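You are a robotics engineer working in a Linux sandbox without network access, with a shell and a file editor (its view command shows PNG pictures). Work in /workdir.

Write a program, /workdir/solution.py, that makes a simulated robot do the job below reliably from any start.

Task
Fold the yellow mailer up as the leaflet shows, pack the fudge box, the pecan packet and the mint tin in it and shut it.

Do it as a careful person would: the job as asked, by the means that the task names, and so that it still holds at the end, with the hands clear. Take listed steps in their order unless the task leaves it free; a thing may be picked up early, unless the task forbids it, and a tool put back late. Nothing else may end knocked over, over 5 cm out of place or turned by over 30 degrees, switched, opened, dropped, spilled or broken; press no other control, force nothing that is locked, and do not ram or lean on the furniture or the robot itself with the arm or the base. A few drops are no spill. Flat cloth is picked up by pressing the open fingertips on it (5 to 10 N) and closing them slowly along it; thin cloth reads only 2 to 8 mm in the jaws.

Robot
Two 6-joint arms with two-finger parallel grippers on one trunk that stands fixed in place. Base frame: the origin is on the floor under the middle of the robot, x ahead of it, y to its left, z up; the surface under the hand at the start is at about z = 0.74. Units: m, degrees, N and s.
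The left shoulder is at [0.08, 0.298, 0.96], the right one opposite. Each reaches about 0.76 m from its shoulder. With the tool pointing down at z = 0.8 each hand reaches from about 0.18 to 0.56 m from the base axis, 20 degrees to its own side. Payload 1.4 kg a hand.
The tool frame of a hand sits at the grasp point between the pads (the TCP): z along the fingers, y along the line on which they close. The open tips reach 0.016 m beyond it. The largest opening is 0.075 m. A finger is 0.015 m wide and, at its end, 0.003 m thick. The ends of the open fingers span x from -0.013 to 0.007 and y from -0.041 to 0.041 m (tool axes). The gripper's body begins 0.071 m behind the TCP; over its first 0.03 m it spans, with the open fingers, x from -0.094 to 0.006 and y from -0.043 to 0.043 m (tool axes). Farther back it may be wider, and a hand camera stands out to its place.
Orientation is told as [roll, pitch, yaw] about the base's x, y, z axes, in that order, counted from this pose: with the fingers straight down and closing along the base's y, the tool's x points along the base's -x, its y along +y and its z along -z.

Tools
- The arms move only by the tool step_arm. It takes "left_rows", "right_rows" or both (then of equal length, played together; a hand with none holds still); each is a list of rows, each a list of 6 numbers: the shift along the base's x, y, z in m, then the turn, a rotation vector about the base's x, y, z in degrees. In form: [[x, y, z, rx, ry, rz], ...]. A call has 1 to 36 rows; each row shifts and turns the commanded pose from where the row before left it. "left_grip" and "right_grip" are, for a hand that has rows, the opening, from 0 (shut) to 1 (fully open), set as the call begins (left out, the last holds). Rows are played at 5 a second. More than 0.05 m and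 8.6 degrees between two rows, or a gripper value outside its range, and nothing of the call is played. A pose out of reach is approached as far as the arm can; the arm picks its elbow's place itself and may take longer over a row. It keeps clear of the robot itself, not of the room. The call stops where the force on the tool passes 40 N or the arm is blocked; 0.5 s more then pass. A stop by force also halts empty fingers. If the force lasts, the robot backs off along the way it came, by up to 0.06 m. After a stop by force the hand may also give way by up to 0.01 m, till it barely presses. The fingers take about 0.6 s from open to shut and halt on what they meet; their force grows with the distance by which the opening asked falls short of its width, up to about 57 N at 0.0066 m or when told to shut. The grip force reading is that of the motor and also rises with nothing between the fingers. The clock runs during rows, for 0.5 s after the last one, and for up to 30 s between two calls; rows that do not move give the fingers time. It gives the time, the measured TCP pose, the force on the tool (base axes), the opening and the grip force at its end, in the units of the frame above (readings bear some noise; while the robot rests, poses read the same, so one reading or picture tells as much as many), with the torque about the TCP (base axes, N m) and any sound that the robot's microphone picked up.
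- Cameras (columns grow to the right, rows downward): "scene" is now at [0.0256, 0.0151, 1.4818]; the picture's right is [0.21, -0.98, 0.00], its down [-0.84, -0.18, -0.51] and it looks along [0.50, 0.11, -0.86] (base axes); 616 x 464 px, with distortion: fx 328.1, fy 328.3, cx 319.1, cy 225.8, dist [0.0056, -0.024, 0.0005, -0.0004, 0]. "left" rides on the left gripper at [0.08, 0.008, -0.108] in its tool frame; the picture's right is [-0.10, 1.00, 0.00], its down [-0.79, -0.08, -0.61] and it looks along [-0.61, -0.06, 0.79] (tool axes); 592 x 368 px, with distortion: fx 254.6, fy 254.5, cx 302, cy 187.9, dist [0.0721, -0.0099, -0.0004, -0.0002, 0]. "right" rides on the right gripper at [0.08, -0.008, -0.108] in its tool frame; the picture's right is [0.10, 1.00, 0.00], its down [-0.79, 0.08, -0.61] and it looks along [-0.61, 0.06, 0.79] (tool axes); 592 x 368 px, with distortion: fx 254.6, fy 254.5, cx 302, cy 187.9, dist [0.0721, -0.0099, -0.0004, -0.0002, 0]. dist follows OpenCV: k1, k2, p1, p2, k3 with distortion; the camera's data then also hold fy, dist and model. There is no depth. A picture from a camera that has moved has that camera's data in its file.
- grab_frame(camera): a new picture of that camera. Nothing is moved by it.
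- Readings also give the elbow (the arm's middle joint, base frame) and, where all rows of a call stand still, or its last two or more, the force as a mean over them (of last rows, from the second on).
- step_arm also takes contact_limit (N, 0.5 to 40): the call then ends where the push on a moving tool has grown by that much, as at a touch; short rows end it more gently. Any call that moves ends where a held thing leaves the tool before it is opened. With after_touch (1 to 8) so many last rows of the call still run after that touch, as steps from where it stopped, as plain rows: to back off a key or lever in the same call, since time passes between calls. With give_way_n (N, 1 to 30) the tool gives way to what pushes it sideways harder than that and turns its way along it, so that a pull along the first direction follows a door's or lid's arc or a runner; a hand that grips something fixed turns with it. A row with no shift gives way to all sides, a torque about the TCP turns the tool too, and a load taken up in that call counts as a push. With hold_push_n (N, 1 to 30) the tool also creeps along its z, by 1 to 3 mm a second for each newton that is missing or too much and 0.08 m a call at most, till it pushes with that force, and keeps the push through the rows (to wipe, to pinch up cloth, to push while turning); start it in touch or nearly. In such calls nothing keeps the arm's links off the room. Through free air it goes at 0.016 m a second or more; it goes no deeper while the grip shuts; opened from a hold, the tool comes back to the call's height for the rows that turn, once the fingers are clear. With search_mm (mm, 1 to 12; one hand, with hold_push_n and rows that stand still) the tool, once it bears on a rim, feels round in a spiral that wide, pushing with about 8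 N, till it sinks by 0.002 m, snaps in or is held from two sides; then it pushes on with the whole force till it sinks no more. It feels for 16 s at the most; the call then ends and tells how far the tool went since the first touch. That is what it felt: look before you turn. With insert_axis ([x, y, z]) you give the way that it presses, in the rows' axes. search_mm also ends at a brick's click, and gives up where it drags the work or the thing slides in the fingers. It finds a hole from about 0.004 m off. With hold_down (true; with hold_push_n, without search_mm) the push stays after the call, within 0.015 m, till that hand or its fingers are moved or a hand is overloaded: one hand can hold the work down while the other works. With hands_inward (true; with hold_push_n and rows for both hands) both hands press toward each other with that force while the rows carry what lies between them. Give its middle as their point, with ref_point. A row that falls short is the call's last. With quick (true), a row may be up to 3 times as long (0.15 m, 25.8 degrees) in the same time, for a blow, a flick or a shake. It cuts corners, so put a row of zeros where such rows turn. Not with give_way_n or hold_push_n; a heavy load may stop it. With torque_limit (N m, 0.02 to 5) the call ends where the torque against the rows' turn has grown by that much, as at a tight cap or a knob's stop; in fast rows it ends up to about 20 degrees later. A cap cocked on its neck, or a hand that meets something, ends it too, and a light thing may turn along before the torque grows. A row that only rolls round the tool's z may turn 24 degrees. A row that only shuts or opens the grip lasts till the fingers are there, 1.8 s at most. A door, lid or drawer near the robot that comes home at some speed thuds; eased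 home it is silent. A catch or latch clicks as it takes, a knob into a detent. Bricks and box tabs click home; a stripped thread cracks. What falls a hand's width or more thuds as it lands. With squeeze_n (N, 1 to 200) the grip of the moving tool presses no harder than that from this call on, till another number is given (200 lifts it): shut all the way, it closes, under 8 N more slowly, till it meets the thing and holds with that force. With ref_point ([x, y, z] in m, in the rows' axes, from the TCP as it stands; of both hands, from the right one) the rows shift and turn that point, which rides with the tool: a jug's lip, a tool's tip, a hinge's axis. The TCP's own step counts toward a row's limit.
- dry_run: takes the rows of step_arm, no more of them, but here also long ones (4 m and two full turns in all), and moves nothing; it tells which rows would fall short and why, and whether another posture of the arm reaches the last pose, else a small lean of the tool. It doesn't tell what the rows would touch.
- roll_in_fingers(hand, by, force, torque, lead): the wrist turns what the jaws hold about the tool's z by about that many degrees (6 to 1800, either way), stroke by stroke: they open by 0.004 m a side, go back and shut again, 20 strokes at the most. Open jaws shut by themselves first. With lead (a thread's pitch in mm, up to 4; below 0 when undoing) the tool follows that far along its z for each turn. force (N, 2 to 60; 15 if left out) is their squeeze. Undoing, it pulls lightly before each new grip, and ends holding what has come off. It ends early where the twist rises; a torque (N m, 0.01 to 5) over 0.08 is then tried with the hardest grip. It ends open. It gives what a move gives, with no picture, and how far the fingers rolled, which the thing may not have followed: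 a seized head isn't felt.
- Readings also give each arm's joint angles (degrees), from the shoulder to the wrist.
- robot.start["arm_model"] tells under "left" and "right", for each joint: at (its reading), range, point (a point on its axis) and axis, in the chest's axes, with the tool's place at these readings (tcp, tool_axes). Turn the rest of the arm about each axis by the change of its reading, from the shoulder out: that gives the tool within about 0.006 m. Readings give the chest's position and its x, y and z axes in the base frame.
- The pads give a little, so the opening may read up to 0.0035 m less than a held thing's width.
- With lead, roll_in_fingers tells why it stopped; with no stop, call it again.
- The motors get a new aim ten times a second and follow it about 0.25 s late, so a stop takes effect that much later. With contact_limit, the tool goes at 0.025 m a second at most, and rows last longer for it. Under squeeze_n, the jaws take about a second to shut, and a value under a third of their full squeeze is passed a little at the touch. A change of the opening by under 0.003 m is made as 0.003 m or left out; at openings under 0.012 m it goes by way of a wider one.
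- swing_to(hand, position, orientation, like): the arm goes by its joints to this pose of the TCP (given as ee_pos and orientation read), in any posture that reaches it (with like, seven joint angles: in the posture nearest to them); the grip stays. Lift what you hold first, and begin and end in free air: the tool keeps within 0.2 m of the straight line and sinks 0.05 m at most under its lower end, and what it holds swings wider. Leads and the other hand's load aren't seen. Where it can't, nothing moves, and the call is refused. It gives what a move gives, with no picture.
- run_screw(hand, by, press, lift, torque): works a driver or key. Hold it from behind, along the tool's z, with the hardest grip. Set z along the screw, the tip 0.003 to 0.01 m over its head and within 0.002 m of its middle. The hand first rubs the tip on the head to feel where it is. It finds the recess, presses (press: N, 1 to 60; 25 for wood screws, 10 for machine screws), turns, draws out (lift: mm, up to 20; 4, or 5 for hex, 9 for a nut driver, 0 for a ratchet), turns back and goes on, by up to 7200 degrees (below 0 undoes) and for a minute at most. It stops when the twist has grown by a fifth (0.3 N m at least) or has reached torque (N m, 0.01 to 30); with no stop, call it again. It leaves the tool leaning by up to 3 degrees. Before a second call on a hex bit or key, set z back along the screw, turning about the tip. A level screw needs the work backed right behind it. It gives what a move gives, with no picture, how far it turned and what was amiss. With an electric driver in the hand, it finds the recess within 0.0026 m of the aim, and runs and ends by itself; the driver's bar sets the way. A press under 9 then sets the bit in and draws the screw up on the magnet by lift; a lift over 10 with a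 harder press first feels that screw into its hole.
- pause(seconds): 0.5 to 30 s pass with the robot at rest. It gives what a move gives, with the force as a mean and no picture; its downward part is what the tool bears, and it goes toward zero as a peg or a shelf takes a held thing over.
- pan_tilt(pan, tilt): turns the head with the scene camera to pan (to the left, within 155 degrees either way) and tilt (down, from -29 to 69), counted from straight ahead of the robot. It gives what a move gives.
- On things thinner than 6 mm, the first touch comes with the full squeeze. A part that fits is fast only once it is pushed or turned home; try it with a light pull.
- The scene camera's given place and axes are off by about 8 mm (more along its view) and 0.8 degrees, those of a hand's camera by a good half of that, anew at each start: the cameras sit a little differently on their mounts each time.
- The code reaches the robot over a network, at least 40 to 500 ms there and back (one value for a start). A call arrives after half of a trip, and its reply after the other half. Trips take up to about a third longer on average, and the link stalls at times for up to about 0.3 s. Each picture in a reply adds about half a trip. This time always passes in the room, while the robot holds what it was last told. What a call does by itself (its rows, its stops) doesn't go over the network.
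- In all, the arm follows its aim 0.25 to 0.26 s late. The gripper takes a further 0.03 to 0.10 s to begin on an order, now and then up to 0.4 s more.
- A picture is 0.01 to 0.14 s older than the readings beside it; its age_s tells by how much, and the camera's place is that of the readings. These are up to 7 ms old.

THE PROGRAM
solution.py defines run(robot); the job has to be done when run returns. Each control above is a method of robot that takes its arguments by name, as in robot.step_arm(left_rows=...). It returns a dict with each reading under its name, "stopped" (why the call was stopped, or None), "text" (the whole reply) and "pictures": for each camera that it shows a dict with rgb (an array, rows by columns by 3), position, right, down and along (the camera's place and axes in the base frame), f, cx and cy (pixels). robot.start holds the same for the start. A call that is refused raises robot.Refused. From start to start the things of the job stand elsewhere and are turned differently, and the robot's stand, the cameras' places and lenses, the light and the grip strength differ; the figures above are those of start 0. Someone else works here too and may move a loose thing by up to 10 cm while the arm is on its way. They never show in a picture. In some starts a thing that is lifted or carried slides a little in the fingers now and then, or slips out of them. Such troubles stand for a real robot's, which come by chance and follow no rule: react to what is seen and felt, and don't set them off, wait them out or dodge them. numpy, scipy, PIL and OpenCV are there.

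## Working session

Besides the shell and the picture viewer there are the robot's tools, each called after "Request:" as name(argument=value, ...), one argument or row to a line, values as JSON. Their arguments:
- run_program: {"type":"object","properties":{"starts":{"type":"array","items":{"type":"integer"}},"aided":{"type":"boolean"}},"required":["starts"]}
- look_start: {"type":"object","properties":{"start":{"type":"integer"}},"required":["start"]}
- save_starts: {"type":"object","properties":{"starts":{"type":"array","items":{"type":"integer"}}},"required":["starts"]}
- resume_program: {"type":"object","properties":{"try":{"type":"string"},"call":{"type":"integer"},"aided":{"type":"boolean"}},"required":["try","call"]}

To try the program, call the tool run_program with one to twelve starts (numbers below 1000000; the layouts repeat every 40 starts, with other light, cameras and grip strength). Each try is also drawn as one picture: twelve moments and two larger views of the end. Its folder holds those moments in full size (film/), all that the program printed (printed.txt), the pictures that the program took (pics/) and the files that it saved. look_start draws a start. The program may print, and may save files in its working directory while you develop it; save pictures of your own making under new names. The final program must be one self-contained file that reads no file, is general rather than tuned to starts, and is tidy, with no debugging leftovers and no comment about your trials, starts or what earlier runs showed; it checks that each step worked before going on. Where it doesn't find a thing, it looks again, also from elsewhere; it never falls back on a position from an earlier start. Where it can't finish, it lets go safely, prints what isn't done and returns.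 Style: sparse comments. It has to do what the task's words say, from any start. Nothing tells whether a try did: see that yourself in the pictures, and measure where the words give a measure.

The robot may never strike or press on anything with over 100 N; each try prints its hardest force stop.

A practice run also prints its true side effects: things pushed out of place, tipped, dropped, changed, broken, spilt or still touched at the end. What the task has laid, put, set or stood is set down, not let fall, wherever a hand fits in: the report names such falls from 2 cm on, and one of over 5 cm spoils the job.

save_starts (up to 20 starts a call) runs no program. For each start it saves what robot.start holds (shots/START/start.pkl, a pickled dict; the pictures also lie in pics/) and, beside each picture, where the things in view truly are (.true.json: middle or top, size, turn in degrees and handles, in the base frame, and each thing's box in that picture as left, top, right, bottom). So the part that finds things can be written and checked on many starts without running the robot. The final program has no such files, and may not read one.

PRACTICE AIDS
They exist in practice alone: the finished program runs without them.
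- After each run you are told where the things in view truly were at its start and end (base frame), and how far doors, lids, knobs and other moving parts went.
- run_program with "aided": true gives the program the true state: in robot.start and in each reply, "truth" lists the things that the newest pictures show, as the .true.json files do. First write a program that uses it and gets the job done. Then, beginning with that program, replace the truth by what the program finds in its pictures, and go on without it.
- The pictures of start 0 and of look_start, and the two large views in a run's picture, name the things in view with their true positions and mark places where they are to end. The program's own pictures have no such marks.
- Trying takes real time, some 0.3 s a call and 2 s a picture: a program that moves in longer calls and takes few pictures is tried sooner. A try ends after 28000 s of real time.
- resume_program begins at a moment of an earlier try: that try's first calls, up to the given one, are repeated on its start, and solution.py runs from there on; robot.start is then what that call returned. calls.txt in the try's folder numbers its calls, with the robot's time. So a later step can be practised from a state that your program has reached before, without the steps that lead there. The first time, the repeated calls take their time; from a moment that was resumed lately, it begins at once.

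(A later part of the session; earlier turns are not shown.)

```bash
cd /workdir && sed -n 29,112p runs/126_start3002/dbg.txt | cut -c1-220; ls runs/126_start3002 | head -5; ls runs | tail -20; grep -h "lead \[" runs/*_start2/dbg.txt runs/*_start42/dbg.txt 2>/dev/null | cut -c1-140 | tail
```

```text
[71] 130s STEP raise_wall front
[71] 130s lead [0.   7.88] [   0.42    0.06 -215.  ] left front 0 -1
[74] see q0.95 err(-0.3,-0.1,0.2) moved 0/0  | M[0.411, 0.076, 0.741] y-160 t0 
[79] caught r[37 -89 3] e[1 5 -3] F[0 -1 11] w67.5/7  | M[0.41, 0.077, 0.742] y-161 t0 
[80] rolled r[42 -70 21] e[-4 -4 4] F[-1 -1 8] w52.4/0  | M[0.41, 0.078, 0.742] y-161 t0 
[86] caught r[33 -96 4] e[5 12 -5] F[-2 -3 12] w54.3/6  | M[0.411, 0.076, 0.741] y-161 t0 
[87] rolled r[40 -76 22] e[-2 7 -1] F[-2 -5 8] w52.4/0  | M[0.411, 0.074, 0.742] y-160 t0 
[93] caught r[35 -89 3] e[3 2 -3] F[2 2 8] w53.2/4  | M[0.413, 0.07, 0.742] y-160 t0 
[94] rolled r[39 -74 21] e[-1 3 -1] F[-2 -2 9] w51.9/0  | M[0.413, 0.07, 0.742] y-160 t0 
[100] caught r[29 -100 4] e[9 10 -5] F[2 2 10] w52.6/1  | M[0.412, 0.072, 0.742] y-160 t0 
[101] rolled r[43 -72 14] e[-5 -2 7] F[-2 -1 10] w51.7/0  | M[0.416, 0.073, 0.742] y-161 t0 
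  <107>  stopped in row 3 (right hand): the arm was blocked (hand on something outside); the commanded pose is now the measured one
[107] 207s TROUBLE raise_wall stopped in row 3 (right hand): the arm was blocked (hand on something outside); the commanded pose is now the measured one lead>take>span>move>play
  <109>  stopped in row 1 (right hand): the arm was blocked (hand on something outside); the commanded pose is now the measured one
[113] see q0.96 err(-0.3,0.0,0.0) moved 4/-0  | M[0.414, 0.073, 0.742] y-160 t0 
[113] 218s STEP raise_wall front
[113] 218s lead [0.   7.88] [   0.42    0.06 -215.  ] left front 0 -1
[116] see q0.96 err(-0.5,0.4,-0.1) moved 0/-0  | M[0.414, 0.073, 0.742] y-160 t0 
[121] caught r[35 -94 4] e[3 10 -4] F[-1 -1 12] w52.8/2  | M[0.415, 0.072, 0.741] y-161 t0 
[122] rolled r[41 -78 22] e[-3 10 -1] F[-2 -3 8] w51.7/0  | M[0.415, 0.071, 0.742] y-160 t0 
[128] caught r[33 -93 4] e[5 6 -5] F[-2 -2 12] w55.4/6  | M[0.416, 0.069, 0.742] y-160 t0 
[129] rolled r[41 -75 22] e[-3 3 -1] F[-2 -2 9] w53.9/0  | M[0.416, 0.069, 0.741] y-160 t0 
[135] caught r[37 -92 4] e[1 2 -3] F[-3 -2 12] w53.7/4  | M[0.416, 0.069, 0.742] y-160 t0 
[136] rolled r[41 -77 21] e[-3 2 0] F[-1 -1 10] w52.1/0  | M[0.416, 0.069, 0.742] y-160 t0 
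[142] caught r[30 -101 4] e[8 8 -5] F[2 1 12] w56.8/9  | M[0.414, 0.072, 0.742] y-161 t0 
[143] rolled r[48 -71 7] e[-10 -7 14] F[-1 0 8] w51.7/0  | M[0.42, 0.075, 0.741] y-161 t0 
  <149>  stopped in row 5 (right hand): the arm was blocked (hand on something outside); the commanded pose is now the measured one
[149] 295s TROUBLE raise_wall stopped in row 5 (right hand): the arm was blocked (hand on something outside); the commanded pose is now the measured one lead>take>span>move>play
[155] see q0.96 err(-0.2,-0.3,0.0) moved 8/1  | M[0.418, 0.066, 0.742] y-159 t0 
[155] 307s STEP raise_wall front
[155] 307s lead [0.   7.93] [   0.42    0.06 -215.  ] left front 0 -1
[158] see q0.95 err(-0.4,0.3,-0.1) moved 1/-0  | M[0.418, 0.066, 0.742] y-159 t0 
[163] caught r[38 -92 4] e[0 8 -4] F[0 -1 9] w56.5/5  | M[0.418, 0.067, 0.741] y-160 t0 F=2 
[164] rolled r[42 -77 21] e[-4 8 0] F[-1 -4 8] w51.7/0  | M[0.418, 0.067, 0.742] y-160 t0 
[170] caught r[36 -92 3] e[2 8 -4] F[-2 -3 12] w55.0/6  | M[0.419, 0.065, 0.742] y-159 t0 
[171] rolled r[41 -77 22] e[-3 8 -1] F[-2 -4 8] w53.2/0  | M[0.419, 0.065, 0.742] y-159 t0 
[177] caught r[38 -90 4] e[0 3 -3] F[0 1 8] w54.3/3  | M[0.421, 0.063, 0.742] y-159 t0 
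[178] rolled r[40 -76 22] e[-2 4 -1] F[-2 -3 9] w53.0/0  | M[0.421, 0.063, 0.742] y-159 t0 
[184] caught r[36 -96 3] e[2 6 -4] F[0 1 8] w54.8/4  | M[0.42, 0.066, 0.742] y-159 t0 
[185] rolled r[40 -81 22] e[-2 6 -1] F[-2 -2 9] w53.5/0  | M[0.42, 0.066, 0.742] y-159 t0 
[191] caught r[31 -103 4] e[7 10 -5] F[0 1 8] w54.1/1  | M[0.419, 0.068, 0.742] y-160 t0 
[192] rolled r[41 -81 22] e[-3 4 -1] F[-1 -2 10] w53.2/0  | M[0.419, 0.068, 0.742] y-160 t0 
[198] caught r[35 -101 4] e[3 5 -4] F[-2 -2 13] w53.2/6  | M[0.418, 0.07, 0.742] y-160 t0 
[199] rolled r[40 -84 21] e[-2 4 -1] F[-2 -1 10] w51.5/0  | M[0.418, 0.07, 0.741] y-160 t0 
[202] spanned r[38 -115 92] e[1 0 5] F[0 1 0] w75.0/0  | M[0.419, 0.069, 0.742] y-160 t0 
[202] 410s TROUBLE raise_wall the edge of the front was not caught lead>take>span
[208] see q0.96 err(-0.2,-0.1,0.8) moved 3/-0  | M[0.419, 0.069, 0.742] y-160 t0 
[208] 420s STEP raise_wall front
[208] 420s lead [0.   7.92] [   0.42    0.06 -215.  ] left front 0 -1
[211] see q0.95 err(-0.9,-0.2,0.9) moved 1/0  | M[0.419, 0.069, 0.742] y-160 t0 
[216] caught r[38 -94 4] e[0 10 -4] F[-2 -3 10] w54.6/7  | M[0.419, 0.07, 0.742] y-160 t0 F=1 
[217] rolled r[43 -76 22] e[-5 7 -1] F[-1 -3 8] w52.6/0  | M[0.42, 0.068, 0.741] y-160 t0 
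[223] caught r[36 -93 3] e[2 6 -4] F[-1 -1 10] w57.2/7  | M[0.42, 0.068, 0.742] y-159 t0 
[224] rolled r[40 -76 21] e[-2 3 1] F[-2 -1 10] w51.7/0  | M[0.42, 0.068, 0.742] y-159 t0 
[230] caught r[36 -91 4] e[2 4 -3] F[-2 -1 10] w54.3/3  | M[0.421, 0.067, 0.742] y-159 t0 
[231] rolled r[40 -77 22] e[-2 5 -1] F[-2 -3 9] w53.0/0  | M[0.421, 0.067, 0.742] y-159 t0 
[237] caught r[35 -97 4] e[3 7 -5] F[-2 -2 12] w54.6/2  | M[0.42, 0.069, 0.742] y-160 t0 
[238] rolled r[41 -79 22] e[-3 4 -1] F[-2 -3 7] w53.7/0  | M[0.42, 0.069, 0.742] y-160 t0 
[244] caught r[27 -107 12] e[11 14 -14] F[10 8 15] w56.5/5  | M[0.418, 0.07, 0.742] y-160 t0 
[245] rolled r[53 -65 -8] e[-15 -13 30] F[-3 -1 5] w51.9/0  | M[0.431, 0.073, 0.742] y-161 t0 
[251] caught r[35 -99 4] e[3 6 -4] F[0 0 8] w53.2/4  | M[0.431, 0.074, 0.742] y-161 t0 
[252] rolled r[41 -83 21] e[-3 5 -1] F[-1 -3 9] w51.9/0  | M[0.431, 0.074, 0.742] y-161 t0 
[255] spanned r[41 -112 95] e[0 0 4] F[0 0 0] w74.8/0  | M[0.431, 0.073, 0.742] y-161 t0 
[255] 521s TROUBLE raise_wall the edge of the front was not caught lead>take>span
[261] see q0.96 err(-0.3,0.1,0.3) moved 13/-1  | M[0.431, 0.073, 0.742] y-161 t0 
[261] 531s STEP raise_wall front
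[261] 531s lead [0.   1.73] [   0.42   -0.06 -145.  ] right right back ear 0 -1
[264] see q0.95 err(-0.4,0.7,0.2) moved 1/-0  | M[0.431, 0.073, 0.742] y-161 t0 
[269] caught l[118 81 4] e[-8 1 -3] F[2 0 12] w49.5/5  | M[0.43, 0.072, 0.742] y-161 t0 
[270] rolled l[102 80 17] e[-2 2 3] F[-2 3 12] w37.0/0  | M[0.429, 0.074, 0.742] y-160 t0 rbe=15 
[276] caught l[119 78 3] e[-9 4 -3] F[1 -2 13] w48.2/6  | M[0.426, 0.072, 0.742] y-160 t0 rbe=14 
[277] rolled l[107 77 19] e[-7 5 0] F[3 -2 11] w45.1/6  | M[0.424, 0.074, 0.742] y-159 t0 rbe=60 
[280] caught l[121 77 4] e[-11 5 -4] F[2 -1 12] w45.3/10  | M[0.422, 0.073, 0.742] y-159 t0 rbe=15 
[281] rolled l[107 76 19] e[-9 6 -1] F[3 -2 12] w44.4/5  | M[0.42, 0.075, 0.742] y-157 t0 rbe=62 
[284] spanned l[136 79 91] e[2 -2 6] F[-1 1 0] w64.5/0  | M[0.42, 0.075, 0.742] y-157 t0 rbe=28 
[286] see q0.96 err(-0.4,-0.2,0.5) moved 11/4  | M[0.42, 0.075, 0.742] y-157 t0 
[288] see q0.95 err(-0.3,-0.2,0.5) moved 0/0  | M[0.42, 0.075, 0.742] y-157 t0 
  <290>  stopped in row 5 (right hand): the force on the tool passed its limit at 40 N (the readings are from after the stop); the commanded pose is now the measured one
[290] 595s TROUBLE raise_wall stopped in row 5 (right hand): the force on the tool passed its limit at 40 N (the readings are from after the stop); the commanded pose is now the measured one lead>take>skim>move>play
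Traceback (most recent call last):
  File "/workdir/steps.py", line 96, in skim
    self.move(hand, (start + .012 * unit(start - end) + (.012 + lift) * Z, R), (start + lift * Z,), step=.012)
    ~~~~~~~~~^^^^^^^^^^^^^^^^^^^^^^^^^^^^^^^^^^^^^^^^^^^^^^^^^^^^^^^^^^^^^^^^^^^^^^^^^^^^^^^^^^^^^^^^^^^^^^^^^
  File "/workdir/core.py", line 214, in move
backdrop.pkl
calls.txt
dbg.txt
film
film.png
122_start2027
123_start2010
123_start2015
123_start2027
124_start2010
125_start2015
125_start2027
125_start3000
125_start3001
125_start3002
125_start3003
125_start3028
125_start3030
125_start3031
125_start3032
125_start3034
125_start3035
126_start3001
126_start3002
126_start3031
[89] 138s lead [0.   7.84] [   0.42    0.06 -215.  ] left front 0 -1
[132] 229s lead [5.   4.27] [ 0.36 -0.05 48.65] right front 18 -1
[87] 138s lead [0.   7.83] [   0.42    0.06 -215.  ] left front 0 -1
[129] 220s lead [0.   5.15] [   0.42   -0.06 -145.  ] left front 18 -1
[185] 335s lead [ 0.   -6.38] [  0.34   0.06 -35.  ] left front -18 1
[70] 114s lead [0.   7.77] [   0.42    0.06 -215.  ] left front 0 -1
[113] 207s lead [ 0.   -6.21] [ 0.39 -0.06 35.  ] right front -18 1
```

```bash
cd /workdir && cat tmp/gap2.py; grep -h "TROUBLE" runs/11[0-9]_*/dbg.txt runs/12[0-9]_*/dbg.txt 2>/dev/null | cut -c1-230 | sed -E 's/^\[[0-9]+\] [0-9]+s //' | sort | uniq -c | sort -rn | head -40; cat ed.py
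```

```text
import sys; sys.path.insert(0,'/workdir')
from dbg import *
from job import *
import re as _re
def seg(P,a,b): return np.linspace(P[0]+P[1]@[0,0,a],P[0]+P[1]@[0,0,b],30)
def gap(A,B,a=-.08,b=-.185): return np.linalg.norm(seg(A,a,b)[:,None]-seg(B,a,b),axis=2).min()
for run in sorted(os.path.basename(x) for x in glob.glob('runs/1[12][0-9]_start*') if os.path.exists(x+'/dbg.txt') and os.path.exists(x+'/log.pkl')):
    L={e['n']:e for e in readlog(run) if e['name']!='state'}
    txt=open(f'runs/{run}/dbg.txt').read()
    o=''
    for side in 'lr':
        m=_re.search(rf'\[(\d+)\] half {side}.*?\[(\d+)\] low {side}',txt,_re.S)
        if not m: continue
        d=L[int(m[2])]['d']; j=Job.__new__(Job); j.__dict__.update(d); h=LEFT if side=='l' else RIGHT
        A=d['arm'][h].command; B=d['arm'][OTHER[h]].command; M=d['arm'][OTHER[h]].pose(d['reply'])
        o+=f' {side} cmd {gap(A,B)*1e3:.0f} meas {gap(A,M)*1e3:.0f}'
        if side=='r':
            a=d['arm'][LEFT]
            for pose in (j.side_pose(LEFT,90,48),j.side_pose(LEFT,92,51,90,38),j.side_pose(LEFT,92,54,90,45),j.placed(HOLDS[LEFT].grip(88,0,22,-1))):
                q=a.posture(*pose); o+=f' [{gap(A,a.aim(q,a.drag,a.force))*1e3:.0f} r{a.room(q):.0f}]'
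    if o: builtins.print(run,o,'MET' if 'meet the other' in txt else '')
     11 TROUBLE not locked left
      5 TROUBLE survey the mailer has moved 
      5 TROUBLE raise_wall the mailer could not be turned 
      5 TROUBLE raise_wall no flap of the mailer is within reach lead
      5 TROUBLE pack the pecan packet is out of reach lay_in>park>rake
      5 TROUBLE clear_table the pecan packet is not in sight spot
      5 TROUBLE clear_table the fudge box is not where it was park>pick
      5 TROUBLE clear_table a move fell short park>rake>move>play>play
      4 TROUBLE not locked right
      3 TROUBLE shut a move fell short tuck_flap>lift>move>play
      3 TROUBLE raise_wall the edge of the front was not caught lead>take>span
      3 TROUBLE clear_table the pecan packet is not in the fingers park>pick>check_load
      2 TROUBLE pack the fudge box is not where it was lay_in>pick
      2 TROUBLE fold_left_side the left side does not lock close_side
      2 TROUBLE fold_ears the mailer has moved hold_front>take>near>approach
      2 TROUBLE ear right back ear
      2 TROUBLE clear_table the pecan packet does not come down park
      1 TROUBLE side stopped in row 1 (left hand): the force on the tool passed its limit at 40 N (the readings are from after the stop); the commanded pose is now the measured one roll>move>play
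      1 TROUBLE side a move fell short roll>side_way>move>play>play
      1 TROUBLE side a move fell short roll>side_way>move>play
      1 TROUBLE shut stopped in row 8 (left hand): the force on the tool passed its limit at 40 N (the readings are from after the stop); the commanded pose is now the measured one brace>move>play
      1 TROUBLE shut stopped in row 22 (left hand): the arm was blocked; the commanded pose is now the measured one brace>hover>play
      1 TROUBLE shut stopped in row 15 (left hand): the force on the tool passed its limit at 40 N (the readings are from after the stop); the commanded pose is now the measured one brace>move>play
      1 TROUBLE shut stopped in row 14 (left hand): the force on the tool passed its limit at 40 N (the readings are from after the stop); the commanded pose is now the measured one brace>move>play
      1 TROUBLE shut a move fell short tuck_flap>lift>move>play>play
      1 TROUBLE raise_wall the edge of the left back ear was not caught lead>take>span
      1 TROUBLE raise_wall stopped in row 7 (right hand): the force on the tool passed its limit at 40 N (the readings are from after the stop); the commanded pose is now the measured one lead>take>span>move>play
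      1 TROUBLE raise_wall stopped in row 5 (right hand): the force on the tool passed its limit at 40 N (the readings are from after the stop); the commanded pose is now the measured one lead>take>skim>move>play
      1 TROUBLE raise_wall stopped in row 5 (right hand): the arm was blocked (hand on something outside); the commanded pose is now the measured one lead>take>span>move>play
      1 TROUBLE raise_wall stopped in row 3 (right hand): the arm was blocked (hand on something outside); the commanded pose is now the measured one lead>take>span>move>play
      1 TROUBLE raise_wall a move fell short lead>let_go>release>move>play
      1 TROUBLE pack the pecan packet is not where it was lay_in>pick
      1 TROUBLE pack the pecan packet is not in the fingers lay_in>pick>check_load
      1 TROUBLE pack the mint tin is not where it was lay_in>pick
      1 TROUBLE pack the mint tin is not in the fingers lay_in>pick>check_load
      1 TROUBLE pack stopped in row 9 (left hand): the held thing left the tool; the commanded pose is now the measured one lay_in>move>play
      1 TROUBLE pack stopped in row 7 (right hand): the held thing left the tool; the commanded pose is now the measured one lay_in>move>play
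      1 TROUBLE pack stopped in row 6 (right hand): the held thing left the tool; the commanded pose is now the measured one lay_in>play
      1 TROUBLE pack stopped in row 6 (left hand): the held thing left the tool; the commanded pose is now the measured one lay_in>move>play
      1 TROUBLE pack stopped in row 5 (left hand): the held thing left the tool; the commanded pose is now the measured one lay_in>play
def sub(f,a,b,n=1):
    s=open(f).read(); assert s.count(a)>=1,(f,a); open(f,'w').write(s.replace(a,b) if n==0 else s.replace(a,b,n))
```

```bash
cd /workdir && cp -r core.py see.py sight.py steps.py pack.py job.py bak/ 2>/dev/null; for f in $(grep -l "tuck_flap>lift" runs/1[12]*/dbg.txt); do echo == $f; grep -B5 -A6 "tuck_flap>lift" $f | cut -c1-250; done | head -70; for f in $(grep -l "40 N.*brace>move" runs/1[12]*/dbg.txt); do echo == $f; grep -B4 -A4 "brace>move" $f | cut -c1-250; done
```

```text
== runs/110_start18/dbg.txt
[519] follow [-1 -1  2] r[19 -13 88] e[-11 5 11] F[0 -3 2] w54.2/1  | M[0.451, -0.018, 0.741] y-90 t0 F=91 B=91 lfe=90 lo=89.6 lt=91.8 li=87.6 ro=89.6 rt=92.8 L=63 lw=88 rw=88 T=114 
[520] follow [-1 -3  3] r[19 -15 86] e[-11 2 13] F[-2 0 3] w54.4/2  | M[0.451, -0.018, 0.741] y-90 t0 F=91 B=91 lfe=90 lo=89.6 lt=91.8 li=87.6 ro=89.6 rt=92.8 L=65 lw=88 rw=88 T=112 
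[521] follow [-1 -6  0] r[19 -17 85] e[-13 -3 12] F[2 -2 4] w54.7/4  | M[0.45, -0.018, 0.741] y-90 t0 F=91 B=91 lfe=90 lo=89.6 lt=91.8 li=87.6 ro=89.6 rt=92.8 L=67 lw=88 rw=88 T=109 
[522] follow [-1 -5  2] r[19 -22 80] e[-13 -6 14] F[1 1 2] w54.2/1  | M[0.45, -0.018, 0.741] y-90 t0 F=90 B=91 lfe=90 lo=89.6 lt=91.8 li=87.6 ro=89.6 rt=92.8 L=77 lw=89 rw=89 T=101 
  <523> right hand out of reach, approached as far as the arm can: row 3 (row 3: the arm would meet the other arm; short by 0.012 m and 2.0 degrees)
[523] 1010s TROUBLE shut a move fell short tuck_flap>lift>move>play
[533] see q0.97 err(1.2,0.1,-0.5) moved 2/4 L~35 T~45 | M[0.446, -0.017, 0.741] y-88 t0 
[533] 1026s STEP shut
[537] planted l[30 85 4] e[0 2 -1] F[-2 -3 14] w0.0/44  | M[0.439, -0.018, 0.741] y-87 t0 F=90 B=91 lfe=90 lo=89.6 lt=91.8 li=87.6 ro=89.6 rt=92.8 L=80 lw=89 rw=89 T=99 
[543] 1049s lid 80.51145190727402 83.020771627538 [-0.58 -9.91  0.  ] 1.7660615648198075 0.963579604578564
[543] looked  | M[0.439, -0.018, 0.741] y-87 t0 F=90 B=91 lo=89.6 lt=91.8 li=87.6 ro=89.6 rt=92.8 L=80 lw=89 rw=89 T=99 
[546] shut l[32 92 3] e[-2 5 0] F[0 1 16] w0.0/44 r[-5 -39 63] e[-7 5 7] F[3 -3 13] w0.0/43  | M[0.44, -0.017, 0.741] y-87 t0 F=89 B=91 lo=89.6 lt=91.8 li=87.6 ro=89.6 rt=92.8 L=92 lw=89 rw=89 T=88 
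== runs/110_start26/dbg.txt
[528] follow [0 0 1] r[18 -15 90] e[-14 5 10] F[1 -1 1] w54.0/1  | M[0.444, -0.018, 0.741] y-89 t0 F=91 B=91 lfe=90 lo=89.6 lt=92.1 li=87.3 ro=89.6 rt=92.6 L=61 lw=88 rw=88 T=115 
[529] follow [ 0 -1  2] r[18 -17 87] e[-14 3 12] F[0 -1 4] w54.1/2  | M[0.444, -0.018, 0.741] y-89 t0 F=91 B=91 lfe=90 lo=89.6 lt=92.1 li=87.3 ro=89.6 rt=92.6 L=63 lw=88 rw=88 T=113 
[530] follow [-1 -3  4] r[19 -20 81] e[-15 1 15] F[1 -3 5] w54.3/4  | M[0.444, -0.018, 0.741] y-89 t0 F=91 B=91 lfe=90 lo=89.6 lt=92.1 li=87.3 ro=89.6 rt=92.6 L=71 lw=89 rw=89 T=106 
[531] follow [-1 -5  3] r[19 -23 79] e[-16 -3 16] F[1 0 2] w54.0/1  | M[0.444, -0.018, 0.741] y-89 t0 F=90 B=91 lfe=90 lo=89.6 lt=92.1 li=87.3 ro=89.6 rt=92.6 L=78 lw=89 rw=89 T=100 
  <532> right hand out of reach, approached as far as the arm can: row 3 (row 3: the arm would meet the other arm; short by 0.008 m and 1.0 degrees)
[532] 970s TROUBLE shut a move fell short tuck_flap>lift>move>play
[542] see q0.96 err(0.2,-0.6,0.1) moved 2/3 L~35 T~51 | M[0.439, -0.016, 0.741] y-87 t0 
[542] 984s STEP shut
[546] planted l[30 84 12] e[0 3 -9] F[0 0 17] w0.0/44  | M[0.438, -0.016, 0.741] y-87 t0 F=90 B=91 lfe=90 lo=89.6 lt=92.0 li=87.3 ro=89.6 rt=92.6 L=78 lw=89 rw=89 T=100 
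[552] 1006s lid 79.8865378024921 89.03103301687602 [-3.54 -7.72  0.  ] 1.381390993794227 0.9577857080685873
[552] looked  | M[0.438, -0.016, 0.741] y-87 t0 F=90 B=91 lo=89.6 lt=92.0 li=87.3 ro=89.6 rt=92.6 L=78 lw=89 rw=89 T=100 
[555] shut l[31 89 10] e[-1 6 -7] F[1 3 19] w0.0/43 r[-4 -42 63] e[-8 8 7] F[6 -4 16] w0.0/42  | M[0.438, -0.016, 0.741] y-87 t0 F=89 B=91 lo=89.6 lt=92.0 li=87.4 ro=89.6 rt=92.5 L=91 lw=89 rw=89 T=88 
== runs/118_start41/dbg.txt
[518] follow [ 1 -1  0] r[17 -14 91] e[-13 2 10] F[2 -3 2] w53.9/1  | M[0.46, 0.002, 0.741] y-89 t0 F=91 B=91 lfe=90 lt=92.0 li=87.4 ro=89.6 rt=92.8 ri=86.6 L=59 lw=88 rw=88 T=118 
[519] follow [ 2 -4  0] r[16 -15 89] e[-11 -1 10] F[-1 -1 3] w54.1/2  | M[0.46, 0.002, 0.741] y-89 t0 F=91 B=91 lfe=90 lt=92.0 li=87.4 ro=89.6 rt=92.8 ri=86.6 L=61 lw=88 rw=88 T=117 
[520] follow [ 1 -5  0] r[17 -18 85] e[-11 -5 10] F[0 -1 5] w54.3/4  | M[0.46, 0.002, 0.741] y-89 t0 F=91 B=91 lfe=90 lt=92.0 li=87.4 ro=89.6 rt=92.8 ri=86.6 L=66 lw=88 rw=89 T=113 
[521] follow [ 2 -6 -2] r[16 -21 84] e[-10 -10 8] F[1 0 4] w54.5/4  | M[0.46, 0.002, 0.741] y-89 t0 F=91 B=91 lfe=90 lt=92.0 li=87.4 ro=89.6 rt=92.8 ri=86.6 L=71 lw=89 rw=89 T=108 
  <522> right hand out of reach, approached as far as the arm can: row 3 (row 3: the arm would meet the other arm; short by 0.014 m and 2.0 degrees)
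[522] 995s TROUBLE shut a move fell short tuck_flap>lift>move>play
[532] see q0.95 err(1.6,1.0,-0.3) moved 5/3 L~35 T~44 | M[0.455, 0.001, 0.741] y-88 t0 
[532] 1011s STEP shut
[536] planted l[33 89 8] e[-3 -2 -5] F[3 2 15] w0.0/42  | M[0.455, 0.001, 0.741] y-88 t0 F=90 B=91 lo=89.6 lt=91.9 li=87.5 ro=89.6 rt=92.8 ri=86.6 L=72 lw=89 rw=89 T=103 
[542] 1033s lid 72.70473291201792 101.71637183617047 [-5.57 -3.14  0.  ] 1.3145086779438486 0.9631470959595959
[542] looked  | M[0.455, 0.001, 0.741] y-88 t0 F=90 B=91 lo=89.6 lt=91.9 li=87.5 ro=89.6 rt=92.8 ri=86.6 L=72 rw=89 T=103 
[545] shut l[32 89 6] e[-2 1 -3] F[2 3 14] w0.0/42 r[-7 -40 65] e[-5 6 5] F[4 -4 14] w0.0/39  | M[0.455, 0.001, 0.741] y-88 t0 F=89 B=91 lo=89.6 lt=91.9 li=87.5 ro=89.6 rt=92.8 ri=86.6 L=91 rw=89 T=88 
== runs/126_start3001/dbg.txt
[519] follow [ 0 -2  3] r[18 -16 86] e[-14 2 13] F[0 0 4] w54.1/3  | M[0.464, -0.004, 0.741] y-87 t0 F=91 B=91 lfe=90 lt=88.3 li=91.0 ro=89.6 rt=92.8 ri=86.5 L=64 lw=88 rw=88 T=115 
[520] follow [ 0 -6 -1] r[18 -17 86] e[-14 -3 12] F[1 -2 4] w54.3/3  | M[0.464, -0.004, 0.741] y-87 t0 F=91 B=91 lfe=90 lt=88.3 li=91.0 ro=89.6 rt=92.8 ri=86.5 L=65 lw=89 rw=88 T=113 
[521] follow [ 1 -7 -3] r[17 -20 85] e[-13 -8 9] F[2 0 4] w54.4/4  | M[0.464, -0.004, 0.741] y-87 t0 F=91 B=91 lfe=90 lt=88.3 li=91.0 ro=89.6 rt=92.8 ri=86.5 L=70 lw=89 rw=89 T=108 
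  <522> right hand out of reach, approached as far as the arm can: row 2 (row 2: the arm would meet the other arm; short by 0.007 m and 1.0 degrees)
  <523> right hand out of reach, approached as far as the arm can: row 2 (row 2: the arm would meet the other arm; short by 0.012 m and 2.0 degrees)
[523] 958s TROUBLE shut a move fell short tuck_flap>lift>move>play>play
  <524> left hand out of reach, approached as far as the arm can: row 1 (row 1: the arm would meet the other arm; short by 0.035 m and 6.0 degrees)
[532] see q0.95 err(-0.5,-0.3,-0.4) moved 17/9 L~48 T~60 | M[0.446, -0.006, 0.741] y-82 t0 
[532] 972s STEP shut
[536] planted l[30 83 2] e[0 4 1] F[-1 0 15] w0.0/40  | M[0.439, -0.01, 0.741] y-79 t0 F=90 B=91 lo=89.6 lt=89.3 li=91.1 ro=89.6 rt=92.8 ri=86.6 L=72 lw=89 rw=89 T=103 
[542] 993s lid 72.56950754259547 94.01164548447223 [ 1.2  -9.07  0.  ] 3.3688533353343075 0.9695282522007374
[542] looked  | M[0.439, -0.01, 0.741] y-79 t0 F=90 B=91 lo=89.6 lt=88.2 ro=89.6 rt=92.8 ri=86.6 L=72 rw=89 T=103 
== runs/110_start24/dbg.txt
[569] see q0.96 err(0.6,-0.1,-0.6) moved 4/2 lw~88 rw~88 | M[0.445, -0.005, 0.741] y-89 t0 
[569] wings  | M[0.445, -0.005, 0.741] y-89 t0 
[569] 1034s STEP shut
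  <572>  stopped in row 8 (left hand): the force on the tool passed its limit at 40 N (the readings are from after the stop); the commanded pose is now the measured one
[572] 1043s TROUBLE shut stopped in row 8 (left hand): the force on the tool passed its limit at 40 N (the readings are from after the stop); the commanded pose is now the measured one brace>move>play
[578] see q0.96 err(0.1,0.0,-0.8) moved 8/3  | M[0.437, -0.004, 0.741] y-86 t0 
[578] 1052s STEP shut
[582] planted l[30 89 6] e[0 -2 -3] F[-2 -1 14] w0.0/46  | M[0.434, -0.004, 0.741] y-85 t0 F=90 B=91 lbe=90 lo=89.6 lt=92.0 li=87.4 ro=89.6 rt=91.1 L=61 lw=88 rw=88 T=1 
[588] 1072s lid 61.99195488020329 1.391988322453809 [-2.5  -5.52  0.  ] 0.7599246994446247 0.974864267042027
== runs/118_start43/dbg.txt
[489] see q0.94 err(1.3,0.3,-0.7) moved 2/3 lw~88 rw~88 | M[0.45, 0.015, 0.741] y-85 t0 
[489] wings  | M[0.45, 0.015, 0.741] y-85 t0 
[489] 916s STEP shut
  <493>  stopped in row 14 (left hand): the force on the tool passed its limit at 40 N (the readings are from after the stop); the commanded pose is now the measured one
[493] 928s TROUBLE shut stopped in row 14 (left hand): the force on the tool passed its limit at 40 N (the readings are from after the stop); the commanded pose is now the measured one brace>move>play
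[499] see q0.95 err(0.6,0.3,-0.5) moved 6/2  | M[0.444, 0.016, 0.741] y-83 t0 
[499] 937s STEP shut
[503] planted l[30 87 7] e[0 0 -4] F[-2 -3 14] w0.0/44  | M[0.439, 0.015, 0.741] y-82 t0 F=90 B=91 rfe=90 lo=89.6 lt=91.9 ro=89.6 rt=91.3 ri=88.1 L=62 lw=88 rw=88 T=1 
[509] 958s lid 63.72884456154274 0.6267051464855841 [-2.08 -5.9   0.  ] 1.7017490671362765 0.9763291139240506
== runs/118_start76/dbg.txt
[483] see q0.94 err(-0.3,1.5,0.1) moved 4/1 lw~88 rw~88 | M[0.459, 0.0, 0.741] y-90 t0 
[483] wings  | M[0.459, 0.0, 0.741] y-90 t0 
[483] 835s STEP shut
  <487>  stopped in row 15 (left hand): the force on the tool passed its limit at 40 N (the readings are from after the stop); the commanded pose is now the measured one
[487] 847s TROUBLE shut stopped in row 15 (left hand): the force on the tool passed its limit at 40 N (the readings are from after the stop); the commanded pose is now the measured one brace>move>play
[493] see q0.94 err(1.3,2.5,-0.6) moved 6/2  | M[0.452, 0.002, 0.741] y-87 t0 
[493] 856s STEP shut
[497] planted l[30 87 2] e[0 0 1] F[0 -1 13] w0.0/41  | M[0.447, 0.001, 0.741] y-86 t0 F=90 B=91 lo=89.6 lt=88.2 ro=89.6 rt=91.9 L=59 lw=88 T=1 
[503] 876s lid 60.66580255650024 1.0005589449428642 [-4.47 -3.9   0.  ] 0.8290160362303283 0.9675518177604132
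```

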